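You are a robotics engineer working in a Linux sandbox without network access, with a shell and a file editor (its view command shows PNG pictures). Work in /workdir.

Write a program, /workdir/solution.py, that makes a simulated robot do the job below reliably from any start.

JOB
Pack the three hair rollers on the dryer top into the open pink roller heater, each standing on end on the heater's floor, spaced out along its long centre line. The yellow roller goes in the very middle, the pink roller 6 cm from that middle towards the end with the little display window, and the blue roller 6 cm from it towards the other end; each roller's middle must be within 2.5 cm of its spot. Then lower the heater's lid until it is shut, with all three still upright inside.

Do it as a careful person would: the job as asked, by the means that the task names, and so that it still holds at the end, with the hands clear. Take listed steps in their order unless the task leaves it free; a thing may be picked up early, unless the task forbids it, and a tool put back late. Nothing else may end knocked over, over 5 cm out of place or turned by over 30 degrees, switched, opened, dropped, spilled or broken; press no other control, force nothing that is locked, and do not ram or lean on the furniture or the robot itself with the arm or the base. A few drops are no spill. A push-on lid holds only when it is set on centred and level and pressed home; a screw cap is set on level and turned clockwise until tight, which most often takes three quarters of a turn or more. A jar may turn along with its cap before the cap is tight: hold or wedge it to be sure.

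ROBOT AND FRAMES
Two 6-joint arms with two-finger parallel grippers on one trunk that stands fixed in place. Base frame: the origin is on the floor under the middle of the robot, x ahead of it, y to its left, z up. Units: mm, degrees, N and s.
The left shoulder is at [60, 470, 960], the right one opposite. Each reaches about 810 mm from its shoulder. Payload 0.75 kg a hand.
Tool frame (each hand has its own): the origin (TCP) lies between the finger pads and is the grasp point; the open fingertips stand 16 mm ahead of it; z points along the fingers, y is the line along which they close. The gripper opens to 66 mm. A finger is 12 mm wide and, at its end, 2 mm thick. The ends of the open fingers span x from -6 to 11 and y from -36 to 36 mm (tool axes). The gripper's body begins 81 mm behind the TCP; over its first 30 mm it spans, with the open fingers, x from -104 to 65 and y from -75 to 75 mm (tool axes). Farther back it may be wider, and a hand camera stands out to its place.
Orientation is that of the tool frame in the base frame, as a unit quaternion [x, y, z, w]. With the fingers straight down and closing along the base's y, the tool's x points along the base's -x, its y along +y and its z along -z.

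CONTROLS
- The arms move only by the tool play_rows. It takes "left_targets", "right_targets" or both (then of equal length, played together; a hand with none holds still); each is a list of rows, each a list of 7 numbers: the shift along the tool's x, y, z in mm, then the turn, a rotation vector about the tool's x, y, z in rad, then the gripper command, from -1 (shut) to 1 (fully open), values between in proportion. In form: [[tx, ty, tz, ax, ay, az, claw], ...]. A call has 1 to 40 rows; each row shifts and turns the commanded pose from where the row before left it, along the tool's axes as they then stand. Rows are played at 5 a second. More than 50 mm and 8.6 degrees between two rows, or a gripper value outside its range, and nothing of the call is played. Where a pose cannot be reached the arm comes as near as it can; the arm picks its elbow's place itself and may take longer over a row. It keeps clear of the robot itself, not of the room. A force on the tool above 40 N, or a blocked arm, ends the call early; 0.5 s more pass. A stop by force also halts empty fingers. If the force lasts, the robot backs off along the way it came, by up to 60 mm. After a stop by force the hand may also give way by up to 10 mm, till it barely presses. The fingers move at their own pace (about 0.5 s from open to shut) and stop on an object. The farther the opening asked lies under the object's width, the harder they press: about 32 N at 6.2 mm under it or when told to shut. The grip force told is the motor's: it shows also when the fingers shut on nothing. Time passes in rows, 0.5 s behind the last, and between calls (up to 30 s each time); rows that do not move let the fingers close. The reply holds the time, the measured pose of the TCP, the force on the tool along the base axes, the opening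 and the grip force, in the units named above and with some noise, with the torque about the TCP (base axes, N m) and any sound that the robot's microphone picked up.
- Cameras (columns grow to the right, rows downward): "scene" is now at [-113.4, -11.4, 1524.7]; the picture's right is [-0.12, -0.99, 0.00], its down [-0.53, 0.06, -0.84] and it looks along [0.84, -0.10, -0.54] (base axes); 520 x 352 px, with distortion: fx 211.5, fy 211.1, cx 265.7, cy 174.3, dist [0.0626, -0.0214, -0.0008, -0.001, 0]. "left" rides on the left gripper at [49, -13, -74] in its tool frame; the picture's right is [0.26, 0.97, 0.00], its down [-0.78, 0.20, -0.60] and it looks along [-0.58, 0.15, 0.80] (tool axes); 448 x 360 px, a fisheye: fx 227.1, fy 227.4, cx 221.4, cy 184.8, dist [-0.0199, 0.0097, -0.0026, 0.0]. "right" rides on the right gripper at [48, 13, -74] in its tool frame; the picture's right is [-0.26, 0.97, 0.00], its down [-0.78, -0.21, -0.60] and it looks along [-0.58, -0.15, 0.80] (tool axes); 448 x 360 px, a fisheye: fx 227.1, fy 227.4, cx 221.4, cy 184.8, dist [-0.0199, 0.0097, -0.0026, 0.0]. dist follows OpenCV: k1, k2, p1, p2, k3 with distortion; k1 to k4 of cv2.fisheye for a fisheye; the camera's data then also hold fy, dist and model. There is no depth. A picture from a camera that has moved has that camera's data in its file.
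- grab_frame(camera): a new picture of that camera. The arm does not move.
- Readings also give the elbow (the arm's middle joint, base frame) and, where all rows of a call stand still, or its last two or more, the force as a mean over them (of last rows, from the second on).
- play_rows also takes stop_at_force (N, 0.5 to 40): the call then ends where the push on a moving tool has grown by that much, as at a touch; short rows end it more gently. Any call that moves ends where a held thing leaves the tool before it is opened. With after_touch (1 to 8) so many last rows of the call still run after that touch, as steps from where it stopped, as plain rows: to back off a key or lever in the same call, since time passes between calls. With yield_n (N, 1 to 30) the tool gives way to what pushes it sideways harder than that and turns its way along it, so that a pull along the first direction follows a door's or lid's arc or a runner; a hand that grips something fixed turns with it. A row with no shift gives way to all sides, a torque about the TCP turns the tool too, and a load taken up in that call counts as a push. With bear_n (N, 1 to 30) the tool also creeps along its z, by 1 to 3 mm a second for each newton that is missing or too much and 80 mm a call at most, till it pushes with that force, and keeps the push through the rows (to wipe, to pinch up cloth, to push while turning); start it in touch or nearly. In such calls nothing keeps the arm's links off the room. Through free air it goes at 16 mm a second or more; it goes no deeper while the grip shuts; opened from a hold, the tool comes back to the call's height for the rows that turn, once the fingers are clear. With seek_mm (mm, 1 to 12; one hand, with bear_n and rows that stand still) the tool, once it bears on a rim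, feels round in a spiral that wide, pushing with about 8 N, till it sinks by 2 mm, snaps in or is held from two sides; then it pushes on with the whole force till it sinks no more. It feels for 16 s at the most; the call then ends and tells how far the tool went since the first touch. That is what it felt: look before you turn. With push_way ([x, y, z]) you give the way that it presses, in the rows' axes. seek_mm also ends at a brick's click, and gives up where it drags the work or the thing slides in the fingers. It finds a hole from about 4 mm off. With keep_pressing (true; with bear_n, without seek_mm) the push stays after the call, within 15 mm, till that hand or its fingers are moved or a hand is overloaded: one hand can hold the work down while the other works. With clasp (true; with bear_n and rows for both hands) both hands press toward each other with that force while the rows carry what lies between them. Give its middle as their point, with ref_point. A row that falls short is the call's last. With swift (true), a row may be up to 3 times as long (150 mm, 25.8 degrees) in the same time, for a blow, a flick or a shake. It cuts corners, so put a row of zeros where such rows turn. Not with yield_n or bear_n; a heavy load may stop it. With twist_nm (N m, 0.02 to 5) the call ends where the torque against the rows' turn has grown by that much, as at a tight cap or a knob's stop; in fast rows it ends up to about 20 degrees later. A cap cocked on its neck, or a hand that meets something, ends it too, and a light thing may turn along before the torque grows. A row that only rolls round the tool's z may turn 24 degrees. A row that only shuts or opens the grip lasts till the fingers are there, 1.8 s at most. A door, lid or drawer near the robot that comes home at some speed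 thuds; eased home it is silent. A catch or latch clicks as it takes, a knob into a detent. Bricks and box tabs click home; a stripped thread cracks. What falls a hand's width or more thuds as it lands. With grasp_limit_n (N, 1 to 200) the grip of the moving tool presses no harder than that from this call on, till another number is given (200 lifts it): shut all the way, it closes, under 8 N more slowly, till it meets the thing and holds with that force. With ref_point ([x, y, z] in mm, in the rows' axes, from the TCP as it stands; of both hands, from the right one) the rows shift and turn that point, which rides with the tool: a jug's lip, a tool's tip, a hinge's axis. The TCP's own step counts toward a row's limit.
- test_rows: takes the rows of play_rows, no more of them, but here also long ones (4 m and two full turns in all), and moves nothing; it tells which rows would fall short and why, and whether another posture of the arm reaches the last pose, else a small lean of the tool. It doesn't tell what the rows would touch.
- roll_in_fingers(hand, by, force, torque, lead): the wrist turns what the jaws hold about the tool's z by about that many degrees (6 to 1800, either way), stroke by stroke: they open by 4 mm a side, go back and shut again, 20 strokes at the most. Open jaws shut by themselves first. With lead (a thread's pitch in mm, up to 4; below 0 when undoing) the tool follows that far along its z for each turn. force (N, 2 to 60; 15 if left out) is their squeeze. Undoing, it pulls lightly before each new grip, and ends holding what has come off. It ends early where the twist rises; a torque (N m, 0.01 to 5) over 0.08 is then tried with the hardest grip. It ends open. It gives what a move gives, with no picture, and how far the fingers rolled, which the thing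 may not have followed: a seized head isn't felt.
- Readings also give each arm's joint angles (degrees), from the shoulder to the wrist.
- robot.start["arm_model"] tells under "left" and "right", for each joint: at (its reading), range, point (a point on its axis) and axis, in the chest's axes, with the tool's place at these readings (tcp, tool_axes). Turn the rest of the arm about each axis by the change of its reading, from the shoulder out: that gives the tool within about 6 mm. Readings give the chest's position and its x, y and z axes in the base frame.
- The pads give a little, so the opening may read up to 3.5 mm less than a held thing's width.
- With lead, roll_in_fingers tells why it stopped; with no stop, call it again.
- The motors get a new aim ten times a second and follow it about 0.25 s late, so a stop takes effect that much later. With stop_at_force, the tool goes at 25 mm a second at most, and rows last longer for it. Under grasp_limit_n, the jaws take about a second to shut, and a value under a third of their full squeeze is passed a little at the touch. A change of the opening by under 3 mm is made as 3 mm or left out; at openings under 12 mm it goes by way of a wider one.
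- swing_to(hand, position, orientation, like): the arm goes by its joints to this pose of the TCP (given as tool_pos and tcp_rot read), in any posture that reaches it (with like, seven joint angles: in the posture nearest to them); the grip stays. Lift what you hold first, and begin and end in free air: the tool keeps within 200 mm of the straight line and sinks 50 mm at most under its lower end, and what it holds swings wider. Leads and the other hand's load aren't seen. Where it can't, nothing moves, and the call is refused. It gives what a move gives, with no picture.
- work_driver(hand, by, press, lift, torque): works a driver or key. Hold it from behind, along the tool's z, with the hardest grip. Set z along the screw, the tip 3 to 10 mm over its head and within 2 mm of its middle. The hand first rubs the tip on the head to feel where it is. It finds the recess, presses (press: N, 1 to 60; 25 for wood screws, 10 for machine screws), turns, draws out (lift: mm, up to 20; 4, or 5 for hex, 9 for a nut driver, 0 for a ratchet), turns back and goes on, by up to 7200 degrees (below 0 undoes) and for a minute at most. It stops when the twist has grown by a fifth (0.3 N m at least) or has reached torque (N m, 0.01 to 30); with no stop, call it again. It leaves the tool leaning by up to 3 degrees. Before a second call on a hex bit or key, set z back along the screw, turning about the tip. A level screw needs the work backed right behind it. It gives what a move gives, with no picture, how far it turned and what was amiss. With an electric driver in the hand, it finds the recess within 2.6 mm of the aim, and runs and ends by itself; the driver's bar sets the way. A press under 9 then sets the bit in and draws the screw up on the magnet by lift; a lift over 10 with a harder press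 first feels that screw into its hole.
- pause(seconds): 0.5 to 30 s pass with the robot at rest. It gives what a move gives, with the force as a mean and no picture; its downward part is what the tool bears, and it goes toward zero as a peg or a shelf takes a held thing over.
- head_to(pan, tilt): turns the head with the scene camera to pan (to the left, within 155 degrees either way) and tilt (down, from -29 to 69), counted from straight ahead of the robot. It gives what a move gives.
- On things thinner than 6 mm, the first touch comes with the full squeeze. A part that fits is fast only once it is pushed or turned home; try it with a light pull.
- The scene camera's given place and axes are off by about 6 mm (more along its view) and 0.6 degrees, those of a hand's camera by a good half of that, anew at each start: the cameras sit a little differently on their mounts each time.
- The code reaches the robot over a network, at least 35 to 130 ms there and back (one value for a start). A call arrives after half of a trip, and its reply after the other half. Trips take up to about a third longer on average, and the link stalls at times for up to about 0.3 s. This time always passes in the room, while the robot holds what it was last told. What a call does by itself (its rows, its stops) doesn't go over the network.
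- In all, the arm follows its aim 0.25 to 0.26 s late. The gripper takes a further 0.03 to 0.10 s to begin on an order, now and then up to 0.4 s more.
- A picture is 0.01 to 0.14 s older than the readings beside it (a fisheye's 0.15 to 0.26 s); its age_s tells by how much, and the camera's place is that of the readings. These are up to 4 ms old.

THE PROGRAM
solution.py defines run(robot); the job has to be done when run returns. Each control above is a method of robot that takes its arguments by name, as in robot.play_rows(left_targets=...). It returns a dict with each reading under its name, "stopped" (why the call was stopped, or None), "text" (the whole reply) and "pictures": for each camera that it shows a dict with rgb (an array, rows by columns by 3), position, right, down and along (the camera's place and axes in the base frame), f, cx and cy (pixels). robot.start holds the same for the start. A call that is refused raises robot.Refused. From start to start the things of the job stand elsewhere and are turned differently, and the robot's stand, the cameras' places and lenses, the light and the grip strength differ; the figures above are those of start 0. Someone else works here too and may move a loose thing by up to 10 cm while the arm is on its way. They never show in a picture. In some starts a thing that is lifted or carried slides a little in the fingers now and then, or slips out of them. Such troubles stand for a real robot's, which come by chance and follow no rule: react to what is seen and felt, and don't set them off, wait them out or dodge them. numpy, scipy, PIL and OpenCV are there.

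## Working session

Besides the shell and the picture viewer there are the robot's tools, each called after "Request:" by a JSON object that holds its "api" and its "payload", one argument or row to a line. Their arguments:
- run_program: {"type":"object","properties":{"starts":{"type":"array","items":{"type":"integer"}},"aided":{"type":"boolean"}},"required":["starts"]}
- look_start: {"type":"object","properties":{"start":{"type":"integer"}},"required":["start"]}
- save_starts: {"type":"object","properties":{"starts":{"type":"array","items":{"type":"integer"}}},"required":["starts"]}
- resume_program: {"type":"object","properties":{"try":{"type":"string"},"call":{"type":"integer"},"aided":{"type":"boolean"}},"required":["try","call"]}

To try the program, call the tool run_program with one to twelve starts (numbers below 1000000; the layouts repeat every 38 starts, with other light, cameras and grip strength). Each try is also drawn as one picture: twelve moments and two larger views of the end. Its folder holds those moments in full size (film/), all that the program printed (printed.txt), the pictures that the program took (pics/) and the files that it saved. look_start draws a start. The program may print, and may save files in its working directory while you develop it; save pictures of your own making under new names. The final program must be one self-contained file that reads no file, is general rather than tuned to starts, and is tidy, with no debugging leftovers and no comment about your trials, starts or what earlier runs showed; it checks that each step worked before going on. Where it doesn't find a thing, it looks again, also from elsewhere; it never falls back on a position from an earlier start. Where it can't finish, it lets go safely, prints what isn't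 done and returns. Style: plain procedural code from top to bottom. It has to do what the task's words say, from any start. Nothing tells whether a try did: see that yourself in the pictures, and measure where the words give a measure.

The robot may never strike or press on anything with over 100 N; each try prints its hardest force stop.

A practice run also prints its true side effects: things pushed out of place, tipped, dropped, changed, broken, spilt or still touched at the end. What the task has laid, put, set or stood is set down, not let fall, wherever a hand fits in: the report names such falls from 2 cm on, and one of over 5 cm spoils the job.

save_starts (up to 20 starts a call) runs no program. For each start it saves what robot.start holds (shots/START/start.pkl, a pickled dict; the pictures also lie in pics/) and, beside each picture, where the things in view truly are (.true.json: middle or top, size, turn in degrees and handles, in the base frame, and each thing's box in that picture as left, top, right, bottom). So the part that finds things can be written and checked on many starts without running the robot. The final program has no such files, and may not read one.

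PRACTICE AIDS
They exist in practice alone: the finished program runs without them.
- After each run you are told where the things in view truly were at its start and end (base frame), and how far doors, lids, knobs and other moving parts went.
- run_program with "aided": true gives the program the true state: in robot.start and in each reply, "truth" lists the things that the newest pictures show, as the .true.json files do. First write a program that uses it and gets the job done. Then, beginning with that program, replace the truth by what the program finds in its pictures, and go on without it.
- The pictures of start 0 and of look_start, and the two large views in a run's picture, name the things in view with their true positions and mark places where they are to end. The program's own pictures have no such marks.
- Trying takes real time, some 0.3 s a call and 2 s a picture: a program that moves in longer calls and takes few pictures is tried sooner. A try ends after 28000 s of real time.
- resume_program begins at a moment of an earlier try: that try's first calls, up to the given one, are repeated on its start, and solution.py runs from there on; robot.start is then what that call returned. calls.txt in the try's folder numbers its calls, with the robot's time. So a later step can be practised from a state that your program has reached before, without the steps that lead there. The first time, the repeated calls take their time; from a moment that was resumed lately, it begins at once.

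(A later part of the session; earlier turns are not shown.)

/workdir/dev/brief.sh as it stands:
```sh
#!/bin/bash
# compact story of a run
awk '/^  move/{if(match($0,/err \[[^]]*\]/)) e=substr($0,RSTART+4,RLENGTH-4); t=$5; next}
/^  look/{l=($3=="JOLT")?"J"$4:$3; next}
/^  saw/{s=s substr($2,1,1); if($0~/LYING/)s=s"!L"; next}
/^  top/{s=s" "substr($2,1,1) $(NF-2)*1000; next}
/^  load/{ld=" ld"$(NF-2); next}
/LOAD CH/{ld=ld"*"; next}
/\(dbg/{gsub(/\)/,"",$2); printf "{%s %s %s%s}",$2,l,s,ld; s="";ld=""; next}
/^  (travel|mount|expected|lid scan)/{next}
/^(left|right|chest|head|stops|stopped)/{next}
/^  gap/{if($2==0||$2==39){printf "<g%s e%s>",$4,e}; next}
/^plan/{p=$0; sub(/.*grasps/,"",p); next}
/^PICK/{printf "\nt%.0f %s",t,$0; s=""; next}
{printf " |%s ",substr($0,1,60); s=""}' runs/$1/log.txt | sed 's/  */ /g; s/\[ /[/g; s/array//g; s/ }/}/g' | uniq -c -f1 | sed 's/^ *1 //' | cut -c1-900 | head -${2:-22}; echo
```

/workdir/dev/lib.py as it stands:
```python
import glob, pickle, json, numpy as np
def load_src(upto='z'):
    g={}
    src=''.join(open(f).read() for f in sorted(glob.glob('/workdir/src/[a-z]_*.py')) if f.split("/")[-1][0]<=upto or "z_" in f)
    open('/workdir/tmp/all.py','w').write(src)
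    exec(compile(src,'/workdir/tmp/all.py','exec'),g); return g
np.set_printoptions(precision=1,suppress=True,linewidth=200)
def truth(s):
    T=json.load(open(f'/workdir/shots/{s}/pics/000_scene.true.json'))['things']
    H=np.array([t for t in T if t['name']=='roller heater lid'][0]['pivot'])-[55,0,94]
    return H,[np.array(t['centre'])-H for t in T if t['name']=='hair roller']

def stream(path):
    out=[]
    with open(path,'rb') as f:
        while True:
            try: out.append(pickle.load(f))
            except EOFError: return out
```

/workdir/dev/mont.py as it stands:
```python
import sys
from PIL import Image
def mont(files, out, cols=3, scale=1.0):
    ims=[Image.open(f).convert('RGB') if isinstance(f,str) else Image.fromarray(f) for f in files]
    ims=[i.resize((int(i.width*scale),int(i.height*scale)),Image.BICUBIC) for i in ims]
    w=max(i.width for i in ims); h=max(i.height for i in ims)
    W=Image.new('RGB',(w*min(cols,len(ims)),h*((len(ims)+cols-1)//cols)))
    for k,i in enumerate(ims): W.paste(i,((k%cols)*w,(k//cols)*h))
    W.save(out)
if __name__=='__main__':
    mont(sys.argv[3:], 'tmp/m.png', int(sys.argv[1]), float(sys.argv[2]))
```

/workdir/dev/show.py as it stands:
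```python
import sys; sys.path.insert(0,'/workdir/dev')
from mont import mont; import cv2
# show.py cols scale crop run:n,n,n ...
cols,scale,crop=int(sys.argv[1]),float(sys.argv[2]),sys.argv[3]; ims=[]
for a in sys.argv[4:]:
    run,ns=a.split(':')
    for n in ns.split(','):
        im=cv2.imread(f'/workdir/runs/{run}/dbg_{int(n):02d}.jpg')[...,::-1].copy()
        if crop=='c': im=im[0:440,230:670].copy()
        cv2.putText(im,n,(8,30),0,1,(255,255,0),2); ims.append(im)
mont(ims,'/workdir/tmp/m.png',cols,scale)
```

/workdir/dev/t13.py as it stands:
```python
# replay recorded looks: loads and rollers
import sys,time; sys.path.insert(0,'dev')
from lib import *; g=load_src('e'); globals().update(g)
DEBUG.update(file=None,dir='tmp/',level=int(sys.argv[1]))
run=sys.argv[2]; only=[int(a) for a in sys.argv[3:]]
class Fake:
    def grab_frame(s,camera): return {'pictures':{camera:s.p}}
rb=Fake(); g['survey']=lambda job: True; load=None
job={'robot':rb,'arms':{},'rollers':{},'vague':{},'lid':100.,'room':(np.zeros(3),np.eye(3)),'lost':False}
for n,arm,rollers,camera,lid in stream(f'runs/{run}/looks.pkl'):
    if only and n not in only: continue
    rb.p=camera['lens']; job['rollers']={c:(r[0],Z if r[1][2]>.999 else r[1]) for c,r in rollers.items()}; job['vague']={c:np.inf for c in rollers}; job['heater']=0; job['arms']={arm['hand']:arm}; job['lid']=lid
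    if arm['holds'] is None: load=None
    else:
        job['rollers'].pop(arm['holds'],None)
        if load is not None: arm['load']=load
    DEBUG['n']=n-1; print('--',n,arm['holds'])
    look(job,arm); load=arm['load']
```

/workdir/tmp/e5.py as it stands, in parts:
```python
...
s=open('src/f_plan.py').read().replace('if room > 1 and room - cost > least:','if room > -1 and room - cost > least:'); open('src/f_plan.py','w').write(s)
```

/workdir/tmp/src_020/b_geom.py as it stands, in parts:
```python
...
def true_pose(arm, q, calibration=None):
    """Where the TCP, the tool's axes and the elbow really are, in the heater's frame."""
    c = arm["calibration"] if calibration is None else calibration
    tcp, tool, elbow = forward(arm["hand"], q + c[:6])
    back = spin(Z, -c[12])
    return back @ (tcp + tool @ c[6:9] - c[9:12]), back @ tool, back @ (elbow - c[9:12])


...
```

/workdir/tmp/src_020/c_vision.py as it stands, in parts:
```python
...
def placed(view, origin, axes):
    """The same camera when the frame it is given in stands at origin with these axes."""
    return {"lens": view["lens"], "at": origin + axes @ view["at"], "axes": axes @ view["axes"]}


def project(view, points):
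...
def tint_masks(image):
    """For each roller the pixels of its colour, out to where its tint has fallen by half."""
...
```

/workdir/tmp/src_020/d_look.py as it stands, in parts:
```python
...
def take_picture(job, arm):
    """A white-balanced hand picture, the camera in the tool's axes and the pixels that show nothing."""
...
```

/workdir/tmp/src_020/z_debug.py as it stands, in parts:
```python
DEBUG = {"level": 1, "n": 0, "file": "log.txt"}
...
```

Request:
{"api": "run_program", "payload": {
  "starts": [2,11,13,18,26,29],
  "aided": true
}}

```text
start 2: the program ran to its end; ended at 813 s after 293 calls; force stops 1, the hardest at 40 N; side effects: roller2 tipped; roller2 was dropped, not set down; picture: runs/021_start2/film.png
truly, at the start (base frame, mm): hair roller middle [521.0, 118.0, 945.0], turned 87.0 degrees; hair roller middle [634.0, -236.0, 945.0], turned 65.0 degrees; hair roller middle [553.0, -300.0, 945.0], turned 4.0 degrees; roller heater lid middle [606.0, -110.0, 1067.0], turned to 100.0 degrees (shut 0.0, open 100.0); roller heater start button middle [464.0, -185.0, 955.0], slid to -0.0 (shut 0.0, open 3.0); washer lid middle [620.0, 602.0, 910.0], turned to -0.0 degrees (shut 0.0, open 100.0)
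truly, at the end (base frame, mm): hair roller middle [563.0, -48.0, 961.0], turned 86.0 degrees; roller heater lid middle [631.0, -93.0, 1067.0], turned to 100.0 degrees (shut 0.0, open 100.0); roller heater start button middle [499.0, -183.0, 955.0], slid to -0.0 (shut 0.0, open 3.0); washer lid middle [620.0, 602.0, 910.0], turned to -0.0 degrees (shut 0.0, open 100.0)
truly, parts that move: roller heater lid turns from 0 (shut) to 100 (open) degrees: 100 at the start, 100 to 100 on the way, 100 at the end; roller heater start button slides from 0 (shut) to 3 (open) mm: -0 at the start, -0 to -0 on the way, -0 at the end; washer lid turns from 0 (shut) to 100 (open) degrees: -0 at the start, -0 to -0 on the way, -0 at the end; dryer cycle dial turns from 0 (shut) to 240 (open) degrees: 0 at the start, 0 to 0 on the way, 0 at the end; dryer heat dial turns from 0 (shut) to 110 (open) degrees: 110 at the start, 110 to 110 on the way, 110 at the end; dryer lint screen slides from 0 (shut) to 200 (open) mm: -0 at the start, -0 to -0 on the way, -0 at the end; dryer start button slides from 0 (shut) to 3 (open) mm: -0 at the start, -0 to -0 on the way, -0 at the end; washer start button slides from 0 (shut) to 3 (open) mm: -0 at the start, -0 to -0 on the way, -0 at the end
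DROPPED pink [-83.2 168.5  77.4]
DROPPED blue [ -9.9 -50.2 133.8]
The blue roller slipped out of the fingers.
DROPPED yellow [-37.6 -35.8 214.7]
The yellow roller slipped out of the fingers.
The heater has been moved.
The pink roller stands 10 mm from its spot.
Not done: the blue roller was not seen standing on its spot.
Not done: the yellow roller was not seen standing on its spot.
Not done: the lid is not shut.

start 11: the program ran to its end; ended at 523 s after 199 calls; force stops 0; side effects: none; picture: runs/021_start11/film.png
truly, at the start (base frame, mm): hair roller middle [472.0, 173.0, 945.0], turned 170.0 degrees; hair roller middle [572.0, -126.0, 945.0], turned -79.0 degrees; hair roller middle [397.0, -106.0, 945.0], turned -86.0 degrees; roller heater lid middle [556.0, 40.0, 1067.0], turned to 100.0 degrees (shut 0.0, open 100.0); lip balm middle [600.0, 220.0, 948.0], turned -90.0 degrees
truly, at the end (base frame, mm): roller heater lid middle [486.0, 40.0, 1010.0], turned to -0.0 degrees (shut 0.0, open 100.0); lip balm middle [600.0, 220.0, 948.0], turned -90.0 degrees
truly, parts that move: roller heater lid turns from 0 (shut) to 100 (open) degrees: 100 at the start, -0 to 100 on the way, -0 at the end; roller heater start button slides from 0 (shut) to 3 (open) mm: -0 at the start, -0 to -0 on the way, -0 at the end; dryer cycle dial turns from 0 (shut) to 240 (open) degrees: 0 at the start, 0 to 0 on the way, 0 at the end; dryer heat dial turns from 0 (shut) to 110 (open) degrees: 110 at the start, 110 to 110 on the way, 110 at the end; dryer lint screen slides from 0 (shut) to 200 (open) mm: -0 at the start, -0 to -0 on the way, -0 at the end; dryer door turns from 0 (shut) to 88 (open) degrees: -0 at the start, -0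 to -0 on the way, -0 at the end; dryer start button slides from 0 (shut) to 3 (open) mm: -0 at the start, -0 to -0 on the way, -0 at the end; washer start button slides from 0 (shut) to 3 (open) mm: -0 at the start, -0 to -0 on the way, -0 at the end
DROPPED pink [-46.6 136.2 179.1]
The pink roller slipped out of the fingers.
DROPPED blue [ -97.7 -144.   109. ]
The blue roller slipped out of the fingers.
DROPPED yellow [-113.8 -108.6  127.3]
The yellow roller slipped out of the fingers.
The pink roller stands 8 mm from its spot.
The blue roller stands 13 mm from its spot.
The yellow roller stands 4 mm from its spot.
The lid is shut.

start 13: the program ran to its end; ended at 216 s after 91 calls; force stops 0; side effects: roller1 tipped; roller1 was dropped, not set down; picture: runs/021_start13/film.png
truly, at the start (base frame, mm): hair roller middle [389.0, 35.0, 945.0], turned 24.0 degrees; hair roller middle [614.0, -278.0, 945.0], turned 169.0 degrees; hair roller middle [529.0, -264.0, 945.0], turned -158.0 degrees; roller heater lid middle [606.0, -110.0, 1067.0], turned to 100.0 degrees (shut 0.0, open 100.0); roller heater start button middle [464.0, -185.0, 955.0], slid to -0.0 (shut 0.0, open 3.0); washer lid middle [620.0, 602.0, 910.0], turned to -0.0 degrees (shut 0.0, open 100.0)
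truly, at the end (base frame, mm): hair roller middle [546.0, -33.0, 946.0], turned -91.0 degrees; hair roller middle [546.0, -102.0, 961.0], turned -157.0 degrees; hair roller middle [541.0, -158.0, 961.0], turned -173.0 degrees; roller heater lid middle [606.0, -110.0, 1067.0], turned to 100.0 degrees (shut 0.0, open 100.0); roller heater start button middle [464.0, -185.0, 955.0], slid to -0.0 (shut 0.0, open 3.0); washer lid middle [620.0, 602.0, 910.0], turned to -0.0 degrees (shut 0.0, open 100.0)
truly, parts that move: roller heater lid turns from 0 (shut) to 100 (open) degrees: 100 at the start, 100 to 100 on the way, 100 at the end; roller heater start button slides from 0 (shut) to 3 (open) mm: -0 at the start, -0 to -0 on the way, -0 at the end; washer lid turns from 0 (shut) to 100 (open) degrees: -0 at the start, -0 to -0 on the way, -0 at the end; dryer heat dial turns from 0 (shut) to 110 (open) degrees: 110 at the start, 110 to 110 on the way, 110 at the end; dryer cycle dial turns from 0 (shut) to 240 (open) degrees: 0 at the start, 0 to 0 on the way, 0 at the end; dryer lint screen slides from 0 (shut) to 200 (open) mm: -0 at the start, -0 to -0 on the way, -0 at the end
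DROPPED pink [ -4.9  49.3 163. ]
The pink roller slipped out of the fingers.
DROPPED blue [ -86.4 -168.2  124.6]
The blue roller slipped out of the fingers.
DROPPED yellow [10.5 -2.8 94.4]
The yellow roller slipped out of the fingers.
Not done: the pink roller was not seen standing on its spot.
The blue roller stands 13 mm from its spot.
The yellow roller stands 11 mm from its spot.
Not done: the lid is not shut.

start 18: the program ran to its end; ended at 1293 s after 507 calls; force stops 7, the hardest at 40 N; side effects: roller1 tipped; hair roller tipped; roller1 was dropped, not set down; roller2 was dropped, not set down; picture: runs/021_start18/film.png
truly, at the start (base frame, mm): hair roller middle [469.0, 60.0, 945.0], turned 58.0 degrees; hair roller middle [544.0, -318.0, 945.0], turned 131.0 degrees; hair roller middle [463.0, -258.0, 945.0], turned -91.0 degrees; roller heater lid middle [606.0, -110.0, 1067.0], turned to 100.0 degrees (shut 0.0, open 100.0); roller heater start button middle [464.0, -185.0, 955.0], slid to -0.0 (shut 0.0, open 3.0); washer lid middle [620.0, 602.0, 910.0], turned to -0.0 degrees (shut 0.0, open 100.0)
truly, at the end (base frame, mm): hair roller middle [549.0, -74.0, 958.0], turned 157.0 degrees; hair roller middle [531.0, -160.0, 961.0], turned -131.0 degrees; roller heater lid middle [606.0, -110.0, 1067.0], turned to 100.0 degrees (shut 0.0, open 100.0); roller heater start button middle [464.0, -185.0, 955.0], slid to -0.0 (shut 0.0, open 3.0); washer lid middle [620.0, 602.0, 910.0], turned to -0.0 degrees (shut 0.0, open 100.0)
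truly, parts that move: roller heater lid turns from 0 (shut) to 100 (open) degrees: 100 at the start, 100 to 100 on the way, 100 at the end; roller heater start button slides from 0 (shut) to 3 (open) mm: -0 at the start, -0 to -0 on the way, -0 at the end; washer lid turns from 0 (shut) to 100 (open) degrees: -0 at the start, -0 to -0 on the way, -0 at the end; dryer heat dial turns from 0 (shut) to 110 (open) degrees: 110 at the start, 110 to 110 on the way, 110 at the end; dryer cycle dial turns from 0 (shut) to 240 (open) degrees: 0 at the start, 0 to 0 on the way, 0 at the end; dryer lint screen slides from 0 (shut) to 200 (open) mm: -0 at the start, -0 to -0 on the way, -0 at the end; dryer start button slides from 0 (shut) to 3 (open) mm: -0 at the start, -0 to -0 on the way, -0 at the end; washer start button slides from 0 (shut) to 3 (open) mm: -0 at the start, -0 to -0 on the way, -0 at the end
DROPPED pink [ -5.8  48.4 162.8]
The pink roller slipped out of the fingers.
DROPPED blue [ -7.1 -50.8 123.3]
The blue roller slipped out of the fingers.
DROPPED yellow [-10.2   5.3 139. ]
The yellow roller slipped out of the fingers.
Not done: the pink roller was not seen standing on its spot.
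The blue roller stands 12 mm from its spot.
Not done: the yellow roller was not seen standing on its spot.
Not done: the lid is not shut.

start 26: the program ran to its end; ended at 369 s after 140 calls; force stops 0; side effects: roller1 was dropped, not set down; picture: runs/021_start26/film.png
truly, at the start (base frame, mm): hair roller middle [456.0, 196.0, 945.0], turned 161.0 degrees; hair roller middle [649.0, -150.0, 945.0], turned 124.0 degrees; hair roller middle [539.0, -154.0, 945.0], turned 99.0 degrees; roller heater lid middle [556.0, 40.0, 1067.0], turned to 100.0 degrees (shut 0.0, open 100.0); lip balm middle [600.0, 220.0, 948.0], turned -90.0 degrees
truly, at the end (base frame, mm): roller heater lid middle [486.0, 40.0, 1010.0], turned to -0.0 degrees (shut 0.0, open 100.0); lip balm middle [600.0, 220.0, 948.0], turned -90.0 degrees
truly, parts that move: roller heater lid turns from 0 (shut) to 100 (open) degrees: 100 at the start, -0 to 100 on the way, -0 at the end; roller heater start button slides from 0 (shut) to 3 (open) mm: -0 at the start, -0 to -0 on the way, -0 at the end; dryer cycle dial turns from 0 (shut) to 240 (open) degrees: 0 at the start, 0 to 0 on the way, 0 at the end; dryer heat dial turns from 0 (shut) to 110 (open) degrees: 110 at the start, 110 to 110 on the way, 110 at the end; dryer lint screen slides from 0 (shut) to 200 (open) mm: -0 at the start, -0 to -0 on the way, -0 at the end; dryer start button slides from 0 (shut) to 3 (open) mm: -0 at the start, -0 to -0 on the way, -0 at the end; dryer door turns from 0 (shut) to 88 (open) degrees: -0 at the start, -0 to -0 on the way, -0 at the end; washer start button slides from 0 (shut) to 3 (open) mm: -0 at the start, -0 to -0 on the way, -0 at the end
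DROPPED pink [ -9.4  51.4 142.5]
The pink roller slipped out of the fingers.
DROPPED blue [  37.5 -158.2  135.6]
The blue roller slipped out of the fingers.
DROPPED yellow [ -26.9 -151.   136.8]
The yellow roller slipped out of the fingers.
The pink roller stands 20 mm from its spot.
The blue roller stands 4 mm from its spot.
The yellow roller stands 6 mm from its spot.
The lid is shut.

start 29: the program ran to its end; ended at 381 s after 158 calls; force stops 0; side effects: roller2 tipped; roller2 was dropped, not set down; picture: runs/021_start29/film.png
truly, at the start (base frame, mm): hair roller middle [539.0, 214.0, 945.0], turned -35.0 degrees; hair roller middle [655.0, -168.0, 945.0], turned 52.0 degrees; hair roller middle [404.0, -157.0, 945.0], turned -139.0 degrees; roller heater lid middle [556.0, -10.0, 1067.0], turned to 100.0 degrees (shut 0.0, open 100.0); washer lid middle [570.0, 702.0, 910.0], turned to -0.0 degrees (shut 0.0, open 100.0); roller heater start button middle [414.0, -85.0, 955.0], slid to -0.0 (shut 0.0, open 3.0)
truly, at the end (base frame, mm): hair roller middle [493.0, 39.0, 961.0], turned 4.0 degrees; hair roller middle [494.0, -15.0, 961.0], turned 34.0 degrees; roller heater lid middle [556.0, -10.0, 1067.0], turned to 100.0 degrees (shut 0.0, open 100.0); washer lid middle [570.0, 702.0, 910.0], turned to -0.0 degrees (shut 0.0, open 100.0); roller heater start button middle [414.0, -85.0, 955.0], slid to -0.0 (shut 0.0, open 3.0)
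truly, parts that move: roller heater lid turns from 0 (shut) to 100 (open) degrees: 100 at the start, 100 to 100 on the way, 100 at the end; washer lid turns from 0 (shut) to 100 (open) degrees: -0 at the start, -0 to -0 on the way, -0 at the end; roller heater start button slides from 0 (shut) to 3 (open) mm: -0 at the start, -0 to -0 on the way, -0 at the end; dryer cycle dial turns from 0 (shut) to 240 (open) degrees: 0 at the start, 0 to 0 on the way, 0 at the end; dryer heat dial turns from 0 (shut) to 110 (open) degrees: 110 at the start, 110 to 110 on the way, 110 at the end; washer start button slides from 0 (shut) to 3 (open) mm: -0 at the start, -0 to -0 on the way, -0 at the end; dryer lint screen slides from 0 (shut) to 200 (open) mm: -0 at the start, -0 to -0 on the way, -0 at the end; dryer start button slides from 0 (shut) to 3 (open) mm: -0 at the start, -0 to -0 on the way, -0 at the end
DROPPED pink [ 6.6 50.3 99.7]
The pink roller slipped out of the fingers.
DROPPED blue [-14.4 -50.2 161.3]
The blue roller slipped out of the fingers.
DROPPED yellow [ 155.2 -178.1  117. ]
The yellow roller slipped out of the fingers.
The pink roller stands 11 mm from its spot.
Not done: the blue roller was not seen standing on its spot.
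The yellow roller stands 5 mm from its spot.
Not done: the lid is not shut.
```

```bash
cd /workdir && for s in 2 11 13; do echo "== $s"; bash dev/brief.sh 021_start$s 14 | cut -c1-520; done
```

```text
== 2
 |scene [538.2 -102. 909.8 -0.6] 177 189 {1 148/159 bpyp}{2 138/148 p}
t15 PICK pink left 20 [0.3 -0.2 -0.9] 50 [-19.3 229.5 30.5]{3 68/69 p}{4 53/53 p}<g30.8 e[0.5 0.7 0.4]>{5 69/73 ld0.30} |setting 0.0 (([-85., 170., 0.]), -40, 0) {6 64/64 ld0.26} |DROPPED pink [-83.2 168.5 77.4] 29.2 |setting 1.1 (([-85., 170., 0.]), -40, 0) {7 57/59 ld0.54*}{8 69/71 ld0.31}<g39.4 e[1.2 -0.4 3.3]>{9 105/105 p}{10 146/157 bpy}{11 159/159 bp}
t79 PICK pink right 30 [0.3 0.4 -0.9] 50 [-83.6 169.4 31.4]{12 73/73 p}{13 41/46 p}
t90 PICK pink right 30 [0.3 0.4 -0.9] 50 [-152.1 134.7 31.8]{14 59/60 p}{15 45/45 p}<g30.8 e[-0.2 0.5 -0.5]>{16 56/56 ld0.29} |setting 5.0 (([5., 52., 16.]), 20, 0) {17 66/66 ld0.26}{18 32/33 ld0.14}<g38.6 e[0.9 -0.6 3.1]>{19 95/95 py}
t131 PICK blue right 25 [0.4 0.1 -0.9] 50 [14. -191.2 29.7]{20 28/32 bpy}{21 0/0 b}<g30.8 e[-0.2 -0.8 0.9]>{22 20/22 y ld0.24} |setting 5.8 (([0., -52., 16.]), -10, 0) {23 88/88 p ld0.28} |DROPPED blue [-9.9 -50.2 133.8] 0.0 {24 96/96 py}{25 127/127 y}{26 113/113 py}{27 109/111 p}{28 42/42 py}{29 59/62 py}{30 84/89 y}{31 119/119}{32 81/88}{33 66/68 p}{34 0/0 y}{35 0/0 y}{36 0/0} |scene [538.4 -102. 909.7 -0.6] 178 189 
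t244 PICK yellow right 35 [0.2 0.5 -0.8] 50 [97.2 -122.9 30.9]{37 43/49 y}{38 0/0 y}<g30.0 e[0. -0.1 -0. ]>{39 39/47 ld0.16} |setting 6.8 (([0., 0., 16.]), 0, 0) |DROPPED yellow [-37.6 -35.8 214.7] 0.8 {40 107/108 py}
t277 PICK yellow right 25 [0. 0.4 -0.9] 50 [-31.2 -57.7 46.9]{41 127/130 py}{42 111/120 py} |STOPPED stopped in row 10 (right hand): the force on the too 
t308 PICK yellow right 25 [0. 0.4 -0.9] 50 [-30.9 -57.2 46.4]{43 125/129 py}{44 108/118 py}<g37.4 e[-0.1 -0.1 -0.9]>{45 136/138 py}
t336 PICK yellow right 25 [0. 0.4 -0.9] 50 [-31.7 -57. 46.1]{46 127/130 py}{47 114/122 py}<g37.4 e[0.3 -0.3 1.3]>{48 136/137 py}
t364 PICK yellow right 25 [0. 0.4 -0.9] 50 [-31.7 -57.2 46.4]{49 128/131 py}{50 115/122 py}<g37.4 e[0.5 0.7 0.5]>{51 132/133 py}
t394 PICK yellow right 25 [0. 0.4 -0.9] 50 [-31.2 -56.8 46.1]{52 127/130 py}{53 111/122 py}<g37.4 e[0.2 -1.1 -1.4]>{54 129/131 py}
t424 PICK yellow right 25 [0. 0.4 -0.9] 50 [-31.1 -56.5 46.1]{55 129/130 py}{56 103/117 py}<g37.4 e[0.2 -0.2 -0.3]>{57 123/132 py}
t454 PICK yellow right 25 [0. 0.4 -0.9] 50 [-30.4 -56.3 45.5]{58 123/131 py}{59 102/121 py}<g37.4 e[0.3 0.1 -0.8]>{60 120/130 py}
t483 PICK yellow right 25 [0. 0.4 -0.9] 50 [-30.4 -56.6 46.2]{61 125/131 py}{62 102/119 py}<g37.4 e[-0.1 -0. -0.7]>{63 123/130 py}

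== 11
 |scene [496.4 42.8 913.4 0.6] 187 187 {1 143/150 bpybpy}{2 167/167 bp}
t14 PICK pink left 25 [0.1 -0.4 -0.9] 50 [-17.5 133.6 29.9]{3 83/83 p}{4 79/81 p}<g29.7 e[-0.5 0.4 -0.6]>{5 79/79 ld0.32} |setting 5.8 (([0., 52., 16.]), 10, 0) |DROPPED pink [-46.6 136.2 179.1] 0.0 |scene [495.6 42.7 913.9 0.8] 184 187 
t34 PICK pink left 70 [0.2 -0.3 -0.9] 37 [-91.2 199.6 15. ]{6 33/33 p!L}
t60 PICK pink left 70 [0.2 -0.2 -0.9] 37 [-93.2 197.6 13.1]{7 20/20 p!L}{8 0/0 p!L}<g30.6 e[0.1 -0.4 1. ]>{9 20/21 ld0.53} |setting 1.6 (([-85., 225., 0.]), 60, 0) {10 0/0 ld0.45}{11 0/0 ld0.32}<g39.6 e[0.9 -0.2 1. ]>{12 0/0 p}
t102 PICK pink left 25 [0.4 -0.2 -0.9] 50 [-80.8 230.9 28.7]{13 45/45 p}{14 29/29 p}<g29.7 e[0.2 0.4 1.2]>{15 66/74 ld0.29} |setting 5.8 (([0., 52., 16.]), 10, 0) {16 73/74 y ld0.27*}{17 38/39 ld0.36}<g39.6 e[0.1 -0.2 2.3]>{18 101/103 py}
t146 PICK blue left 35 [0.4 -0.4 -0.8] 50 [-91.9 -148.9 28. ]{19 53/57 b}{20 30/37 b}<g29.7 e[-0.2 0.1 0.9]> |DROPPED blue [-97.7 -144. 109. ] 0.0 |scene [645.8 52. 915.4 -17.7] 31 145 |scene [387.3 25.2 915.6 78.6] 19 167 {21 151/159 py}{22 162/163}{23 120/125 b!Ly}
t190 PICK blue right 20 [0.9 0.4 -0.3] 41 [-141.8 -158.9 13.6]{24 73/83 b!Ly}{25 74/81 b!Ly}<g30.9 e[1.2 -1.2 -0.6]>{26 93/103 y ld0.60} |setting -0.7 (([-145., -170., 0.]), 50, 0) {27 23/23 ld0.26}{28 22/26 ld0.29}<g38.7 e[1.2 -0.2 3.3]>{29 69/72 b}
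t244 PICK blue left 35 [0.3 -0.5 -0.8] 50 [-144.4 -168.6 28.3]{30 52/57 by}
t256 PICK blue right 30 [0.4 0.3 -0.9] 50 [-113.9 -257.1 28.3]{31 36/36 by}{32 35/35 by}<g30.6 e[-0.2 -0.1 0. ]>{33 30/31 y ld0.18} |setting -1.9 (([-145., -170., 0.]), 50, 0) {34 22/22 ld0.27}{35 26/26 ld0.25}<g38.7 e[1.6 -0.2 1.2]>{36 67/71 b}
t305 PICK blue left 35 [0.3 -0.5 -0.8] 50 [-142.1 -167.7 28.6]{37 50/53 by}{38 23/36 by}<g30.9 e[1.1 -0.1 0.2]>{39 48/57 ld0.26} |setting 2.2 (([5., -49., 16.]), -10, 0) {40 70/70 py ld0.24}{41 0/0 p ld0.41}<g38.7 e[0.4 -0.1 1.2]>{42 99/99 bp}
t352 PICK yellow right 25 [0.4 0.2 -0.9] 50 [83.5 -167.2 29.1]{43 0/0 by}{44 0/0 y}<g29.4 e[-0.2 0. -0.5]>{45 26/27 ld0.29} |setting -2.1 (([-145., -85., 0.]), 50, 0) |DROPPED yellow [-113.8 -108.6 127.3] 0.0 |scene [496.1 42.6 913.7 0.8] 160 173 
t380 PICK yellow left 35 [0.4 -0.4 -0.8] 41 [-81.4 -139.4 29.3]{46 53/59 by}{47 32/38 y}<g30.9 e[0.1 0.4 -0.3]>{48 36/50 b ld0.35*} |setting 6.2 (([5., 0., 16.]), -50, -3) {49 97/99 bp ld0.18}{50 74/79 p ld0.35}<g39.3 e[0.5 0.7 1.1]>{51 114/126 bpy}{52 148/150 bpy}{53 104/114 bpy} | LID 8 {54 126/147}<g0.0 e[-0.2 -0.2 0.9]> | pressed, short by -1.7 | LID 1 {55 125/145}{56 85/87 p19 b16.2 y23.8}

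== 13
 |scene [543.1 -103.4 911.7 -0.7] 186 187 {1 148/152 bpybpy}{2 166/166 b}
t11 PICK pink right 30 [0.3 0.4 -0.9] 50 [-152.6 148.5 29.6]{3 56/56 p}{4 43/44 p}<g29.5 e[0.5 -0.7 0.9]>{5 51/54 ld0.52} |setting 6.4 (([5., 56., 16.]), 30, 0) |DROPPED pink [-4.9 49.3 163. ] 0.0 {6 103/104 by}{7 119/120 y}{8 112/112 by}{9 144/153 y}{10 126/140 b}{11 129/130 y}{12 56/58}{13 102/109}{14 108/109 bp}
t87 PICK blue right 25 [0.3 0.3 -0.9] 50 [-10.5 -154.7 30.1]{15 107/114 b}{16 91/97} |scene [543.4 -103.3 911.4 -1. ] 185 187 
t102 PICK blue right 25 [0.4 0.2 -0.9] 50 [-97.1 -183.1 29.3]{17 75/75 by}{18 62/63 by}<g30.6 e[0.1 -0.1 0.1]>{19 46/46 y ld0.36} |setting 4.7 (([0., -49., 16.]), -10, 0) |DROPPED blue [-86.4 -168.2 124.6] 0.0 |scene [542.4 -103. 912. -0.9] 183 187 
t118 PICK blue right 25 [0.4 0.2 -0.9] 50 [-101.4 -188.9 29.3]{20 73/73 by}{21 54/55 by}<g30.6 e[0.2 0.4 -2.2]>{22 41/42 y ld0.44} |setting 4.7 (([0., -49., 16.]), -10, 0) {23 73/74 ld0.25}{24 37/39 p ld0.23}<g38.9 e[0.6 0.1 1.9]>{25 96/96 b}
t164 PICK yellow right 20 [0.3 0.1 -0.9] 50 [74.5 -167.8 30.2]{26 0/0 by}{27 0/0 y}<g29.5 e[0.7 -0.4 -0.7]>{28 0/0 ld0.35} |setting -1.7 (([10., 0., 16.]), 50, 6) {29 101/101 b ld0.21} |DROPPED yellow [10.5 -2.8 94.4] 0.0 {30 128/128 bpy}
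```

```bash
cd /workdir && python3 dev/show.py 4 0.42 - 021_start2:24,25,26,27,31,42 021_start13:6,7,8,9,10,11
```

```text
(no output)
```

View /workdir/tmp/m.png

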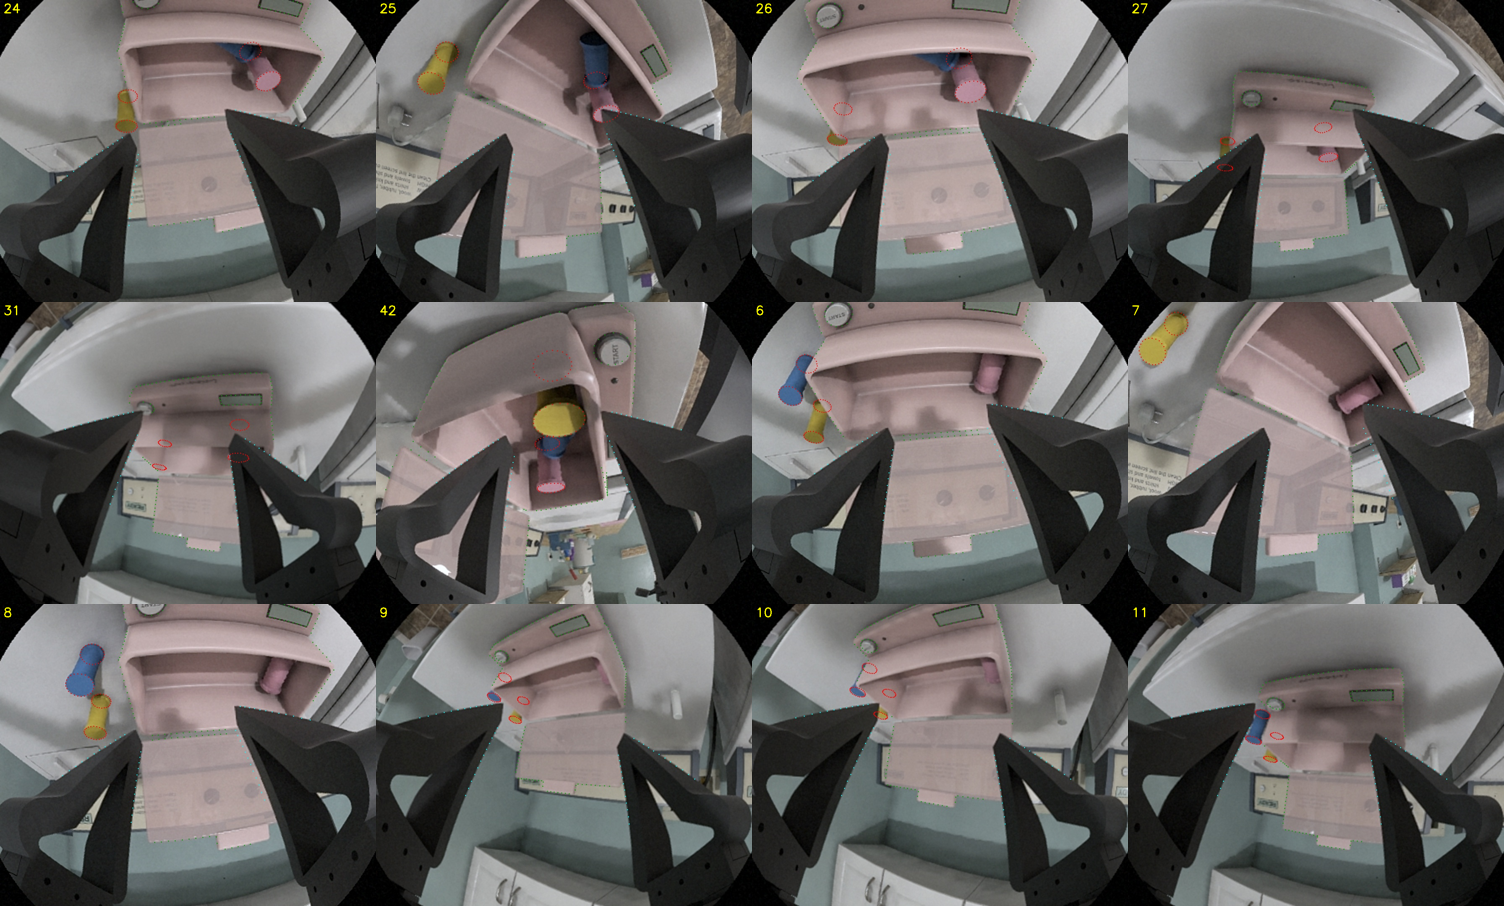

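```bash
cd /workdir && export OMP_NUM_THREADS=1 && python3 dev/t13.py 2 021_start2 25 | cut -c1-130 | head -9; python3 dev/t13.py 2 021_start13 7 | cut -c1-130 | head -12; cat > dev/t33.py <<'E'
# show masks of recorded looks: run:n,n
import sys; sys.path.insert(0,'dev')
from lib import *; g=load_src('e'); globals().update(g)
from mont import mont
DEBUG.update(file=None,dir='tmp/',level=0)
class Fake:
    def grab_frame(s,camera): return {'pictures':{camera:s.p}}
rb=Fake(); ims=[]
for a in sys.argv[1:]:
    run,ns=a.split(':'); ns=[int(n) for n in ns.split(',')]
    for n,arm,rollers,camera,lid in stream(f'runs/{run}/looks.pkl'):
        if n not in ns: continue
        rb.p=camera['lens']; job={'robot':rb}
        image,camera,hidden=take_picture(job,arm); masks=tint_masks(image); v=placed(camera,*true_pose(arm,arm['q'])[:2])
        c=project(v,np.array([[0,25,45.]]))[0].astype(int); x0=int(np.clip(c[0]-80,0,448-160)); y0=int(np.clip(c[1]-60,0,360-120))
        im=cv2.resize((255*np.clip(image/255,0,1)**0.6).astype(np.uint8)[y0:y0+120,x0:x0+160],None,fx=3,fy=3,interpolation=cv2.INTER_CUBIC)
        for m,col in [(hidden,(0,255,0))]+[(masks[k],col) for k,col in (('pink',(255,0,0)),('blue',(0,255,255)),('yellow',(255,255,255)))]:
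            mm=cv2.resize(m[y0:y0+120,x0:x0+160].astype(np.uint8),None,fx=3,fy=3,interpolation=cv2.INTER_NEAREST)
            cv2.drawContours(im,cv2.findContours(mm,cv2.RETR_LIST,cv2.CHAIN_APPROX_NONE)[0],-1,col,1)
        cv2.putText(im,str(n),(8,30),0,1,(255,255,0),2); ims.append(im)
mont(ims,'tmp/m.png',3,1)
E
python3 dev/t33.py 021_start2:24,25,41 021_start13:6,7,8
```

```text
-- 25 None
  look right  127/127 shift [-0.1  0.8 -0. ] cal [   0.5    0.     0.2   -1.    -0.     2.6   -1.3    0.4    1.8  539.1 -109.9  91
   try 1070 0 [0. 0. 1.] 80 [-10.5  11.2  30.4] [ 0. -0.  1.] 3.30 0.25 2.1 False
   try 1070 16.0 [0. 0. 1.] 80 [-15.1  -4.7  46.4] [ 0. -0.  1.] 2.68 0.28 2.2 True
   try 1070 0 [1. 0. 0.] 80 [-9.8 31.1 15.7] [0.6 0.8 0. ] 1.65 0.00 7.5 False
   try 1070 16.0 [1. 0. 0.] 80 [-20.8  14.7  31.7] [0.6 0.8 0. ] 2.72 0.06 2.3 True
   try 1070 0 [0.5 0.9 0. ] 80 [-12.9  31.1  15.7] [0.5 0.8 0. ] 0.41 0.06 5.6 False
   try 1070 16.0 [0.5 0.9 0. ] 80 [-20.2  16.3  31.7] [0.6 0.8 0. ] 0.41 0.06 2.7 True
   try 1070 0 [-0.5  0.9  0. ] 80 [-12.2  32.   15.7] [0.5 0.8 0. ] 1.22 0.09 3.1 False
-- 7 None
  look right  119/120 shift [-0.5  2.1  0.6] cal [   0.2    0.4   -0.3   -0.2    0.4   -0.7   -1.4   -1.3    1.5  539.4 -109.8  91
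   try 1085 0 [0. 0. 1.] 80 [11.8 67.2 32.5] [0. 0. 1.] 14.02 0.22 2.6 False
   try 1085 16.0 [0. 0. 1.] 80 [ 1.9 50.6 48.3] [0. 0. 1.] 10.54 0.19 2.6 True
   try 1085 0 [1. 0. 0.] 80 [10.5 85.2 20. ] [ 1.  -0.2  0. ] 6.45 0.75 1.6 False
   try 1085 16.0 [1. 0. 0.] 80 [ 7.  75.7 31.7] [ 1.  -0.2  0. ] 4.62 0.72 1.8 True
   try 1085 0 [0.5 0.9 0. ] 80 [10.5 85.2 20. ] [ 1.  -0.2  0. ] 6.45 0.75 1.6 False
   try 1085 16.0 [0.5 0.9 0. ] 80 [ 7.  75.7 31.6] [ 1.  -0.2  0. ] 4.63 0.72 1.8 True
   try 1085 0 [-0.5  0.9  0. ] 80 [10.5 85.2 20. ] [-1.   0.2  0. ] 6.45 0.75 1.6 False
   try 1085 16.0 [-0.5  0.9  0. ] 80 [ 7.  75.7 31.6] [-1.   0.1  0. ] 4.61 0.72 1.8 True
   try 1824 0.0 [0. 0. 1.] 10 [  74.5 -167.8   30.2] [ 0. -0.  1.] 0.17 0.53 1.4 True
  saw yellow [  74.5 -167.8   30.2]  +-7.0 
```

View /workdir/tmp/m.png

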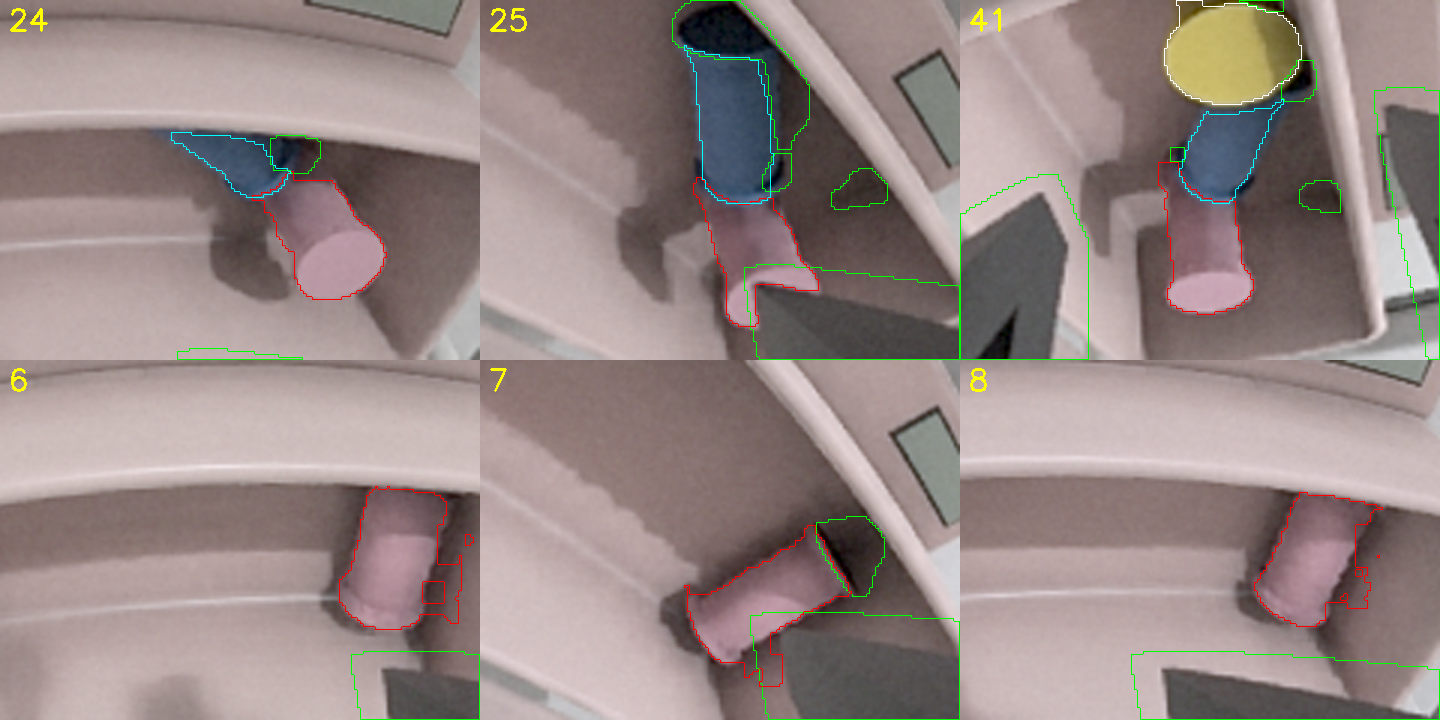

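```bash
cd /workdir && export OMP_NUM_THREADS=1 && (timeout 560 python3 dev/t25.py l 0 > tmp/l0.txt &  timeout 560 python3 dev/t25.py l 3 > tmp/l3.txt; wait); cat tmp/l0.txt tmp/l3.txt; for s in 18 29; do echo "== $s"; bash dev/brief.sh 021_start$s 9 | cut -c1-330; done
```

```text
stand [ 540. -110.  915.]
 240   0   0   0   0   0   0   0   0   0   0    #   #   #   #   #   #  0   0   0 
 210   0   0   0   0   0   0   0   0   0   0    #   #   #   #   #   #  2   2   2 
 180   0   0   0   0   0   0   0   0   0   0   0   0   1   2   2   2   2   3   3 
 150   2   0   0   0   0   0   0   0   0   0   0   0   1   2   2*  2   3   3   3 
 120   2    #   #   #  0   0   0   0   0   0   0*  0*  2*  2   3   4*  4   4   4 
  90   3    #   #   #  0   0   0   0   0   0   0   0   2*  3   4   4*  4   4   4 
  60   3   3   3   2    #   #   #   #   #   #   #   #   #  3   3*  4   4   4   4 
  30   3   3   3   3    #   #   #   #   #   #   #   #   #  4*  4   4   4   4   4 
   0   4   3*  3   3*   #   #   #   #   #   #   #   #   #  4*  4*  4*  4   4   4 
 -30   4*  4*  4   2    #   #   #   #   #   #   #   #   #  4*  4   4   4   4   4 
 -60   4   4   4*  2    #   #   #   #   #   #   #   #   #  4*  4   4*  4   4   4 
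 -90   4   4*  3   4*   #   #   #   #   #   #   #   #   #  4*  4*  4*  4   4   4 
-120   4   4*  4*  4   4   4   3   3   3   3   3   4   4   4   4*  4*  4   4   4 
-150   4   4*  4   4*  4   4   4   4   4   4   4   4   4   4   4   4   4   4   4 
-180   4   4   4   4   4   4   4   4   4   4   4   4   4   4   4   4   4   4   4 
stand [490.  40. 915.]
 240   2   2   1   0   0   0   0   0   0   0    #   #   #   #   #   #  1   2   2 
 210   2   2   2   2   0   0   0   0   0   0    #   #   #   #   #   #  2   2   2 
 180   3   1   1   0   1   1   0   0   0   0   0*  0   0*  2   2   2   2   2   3 
 150   4   2   2   1   1   0   0   0   0   0   0   0   1*  2*  3*  3   3   4   4 
 120   3    #   #   #  1   1*  1   0   0   0   0   0*  2*  2   3   3   4   4   4 
  90   4    #   #   #  1   0   0   0   0   0   0   0   2   3*  3*  4*  4   4   4 
  60   4   4   3   3    #   #   #   #   #   #   #   #   #  3*  3*  4   4   4   4 
  30   4   4*  4*  4*   #   #   #   #   #   #   #   #   #  3*  4*  4   4   4   4 
   0   4   4   4*  4*   #   #   #   #   #   #   #   #   #  4*  4   4   4   4   4 
 -30   4   4*  4   4*   #   #   #   #   #   #   #   #   #  4   4*  4   4   4   4 
 -60   4*  4   4   4*   #   #   #   #   #   #   #   #   #  4*  4   4*  4   4   4 
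 -90   4   4   4   4    #   #   #   #   #   #   #   #   #  4*  4*  4*  4   4   4 
-120   4   4*  4   4   4*  4   3   3   3   3   3   4   4   4*  4   4   4   4   4 
-150   4   4   4   4*  4*  4   4   4   4   4   4   4   4   4   4   4   4   4   4 
-180   4   4   4   4   4   4   4   4   4   4   4   4   4   4   4   4   4   4   4 
== 18
 |scene [537.4 -102.8 914.2 -0.7] 186 187 {1 136/154 bpybpy}{2 165/168 bpy}
t11 PICK pink right 35 [0.5 0.4 -0.8] 50 [-71.3 171.8 30. ]{3 73/74 p}{4 22/40 p}<g30.5 e[-0.4 -0.4 -0.3]>{5 30/44 ld0.50} |setting 4.5 (([5., 52., 16.]), 20, -3) |DROPPED pink [-5.8 48.4 162.8] 0.0 {6 109/111 by}{7 122/123 p!L}
t50 PICK blue right 25 [0.4 0.2 -0.9] 50 [-75.6 -149.5 28.7]{8 102/108 by}{9 82/92 by}<g30.5 e[-0.8 0. -0.5]>{10 82/94 y ld0.18} |setting 5.6 (([0., -52., 16.]), -10, 0) {11 77/79 y ld0.28} |DROPPED blue [-7.1 -50.8 123.3] 0.0 {12 116/116 by}
t86 PICK yellow right 25 [0.4 0.1 -0.9] 50 [5.7 -209.5 28.9]{13 22/28 y}{14 0/0 y}<g30.0 e[0.6 -0.9 0.3]>{15 0/0 b ld0.23} |setting 6.4 (([0., 4., 16.]), -10, 0) {16 77/79 b ld0.20} |DROPPED yellow [-10.2 5.3 139. ] 0.0 {17 124/127 b}{18 109/111 b}{19 116/116 b}{20 153/168 b}{21 141/156 b}{22 136/139 b}{23 67/70 b}{24 110/126}{2
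t210 PICK yellow right 25 [0.4 0. -0.9] 50 [-18.8 44.1 46.1]{32 121/126 b}{33 116/116 b}{34 122/126 b}{35 113/114 b}{36 103/112}{37 140/144 b}{38 67/69 b}{39 105/123}{40 0/0}{41 34/36}{42 79/80}{43 48/59 b}{44 0/0}{45 0/0} |scene [538.2 -103. 914. -0.7] 186 187 
t297 PICK yellow right 25 [0.4 0. -0.9] 37 [-20. 46.4 46. ]{46 112/118 b}{47 114/116 b}{48 118/123 b}{49 114/114 b}{50 107/111}{51 139/142 b}{52 66/70 b}{53 109/120}{54 0/0}{55 32/34}{56 75/82}{57 48/53 b}{58 0/0}{59 0/0} |scene [537.4 -102.8 914.3 -0.8] 186 187 
t383 PICK yellow right 25 [0.4 0. -0.9] 37 [-19.6 46.2 46. ]{60 116/123 b}{61 113/113 b}{62 123/123 b}{63 111/113 b}{64 107/111}{65 139/141 b}{66 74/78 b}{67 109/120}{68 0/0}{69 30/33}{70 73/80}{71 46/56 b}{72 0/0}{73 0/0} |scene [537.9 -102.8 914.1 -0.7] 186 187 
t470 PICK yellow right 25 [0.4 0. -0.9] 50 [-21. 48. 45.9]{74 126/136 b} |STOPPED stopped in row 3 (right hand): the force on the tool {75 114/115 b}{76 121/121 b}{77 113/114 b}{78 105/112}{79 129/132 b}{80 66/70 b}{81 110/120}{82 0/0}{83 35/38 b}{84 70/79}{85 45/56 b}{86 0/0} |STOPPED stopped in row 4 (right hand): the force on
t556 PICK yellow right 25 [0.4 0. -0.9] 37 [-20.1 46.2 46. ]{88 120/124 b}{89 114/115 b}{90 121/124 b}{91 112/113 b}{92 106/112}{93 136/141 b}{94 66/66 b}{95 110/120}{96 0/0}{97 27/32}{98 78/79}{99 49/56 b}{100 0/0}{101 0/0} |scene [538.3 -102.9 913.9 -0.7] 186 187 

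== 29
 |scene [488.8 -6.1 908.2 0.2] 186 195 {1 141/156 bpybp}{2 158/163 bp}
t12 PICK pink left 35 [0.5 -0.3 -0.8] 50 [50.6 226.1 29.4]{3 17/20 p}{4 0/0 p}<g29.6 e[-0.4 -0.9 0.2]>{5 18/20 ld0.61} |setting 2.6 (([5., 52., 16.]), 10, 0) {6 72/74 ld0.36} |DROPPED pink [6.6 50.3 99.7] 0.0 {7 107/110 bp}{8 131/154 bpy}{9 159/164 b}
t64 PICK blue right 30 [0.3 0.4 -0.9] 50 [-85.1 -148.1 29.1]{10 99/101 b}{11 102/105 b}<g30.0 e[0.7 0.1 -0.1]>{12 68/68 ld0.22} |setting 4.8 (([0., -52., 16.]), -10, 0) |DROPPED blue [-14.4 -50.2 161.3] 0.0 {13 115/117 p}{14 101/120 y}{15 109/111 p}{16 110/113 p}{17 104/113 p}{18 109/113 p}{19 105/108}{20 109/112 p}{21 40/46 y}{
t205 PICK yellow right 35 [0.5 0.3 -0.8] 50 [168.3 -155.4 32.1]{31 0/0 y}{32 0/0 y}<g30.5 e[1.3 0.4 0.4]>{33 0/0 ld0.20} |setting 5.4 (([5., -4., 16.]), 10, 0) |DROPPED yellow [155.2 -178.1 117. ] 0.0 |scene [489.2 -5.9 908. 0.1] 186 195 
t223 PICK yellow right 35 [0.5 0.3 -0.8] 50 [156. -157.1 30. ]{34 0/0 y}{35 0/0 y}<g30.7 e[-0.4 0.9 -1. ]>{36 0/0 ld0.20} |setting 4.7 (([5., -4., 16.]), 10, -3) {37 82/82 p ld0.21}{38 0/0 p ld0.24}<g38.6 e[-0.4 -0.2 2.2]>{39 99/99 py}{40 114/118 py}{41 102/119 y}{42 110/115 py}{43 111/113 py}{44 104/114 py}{45 108/114 py}{46 10
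```

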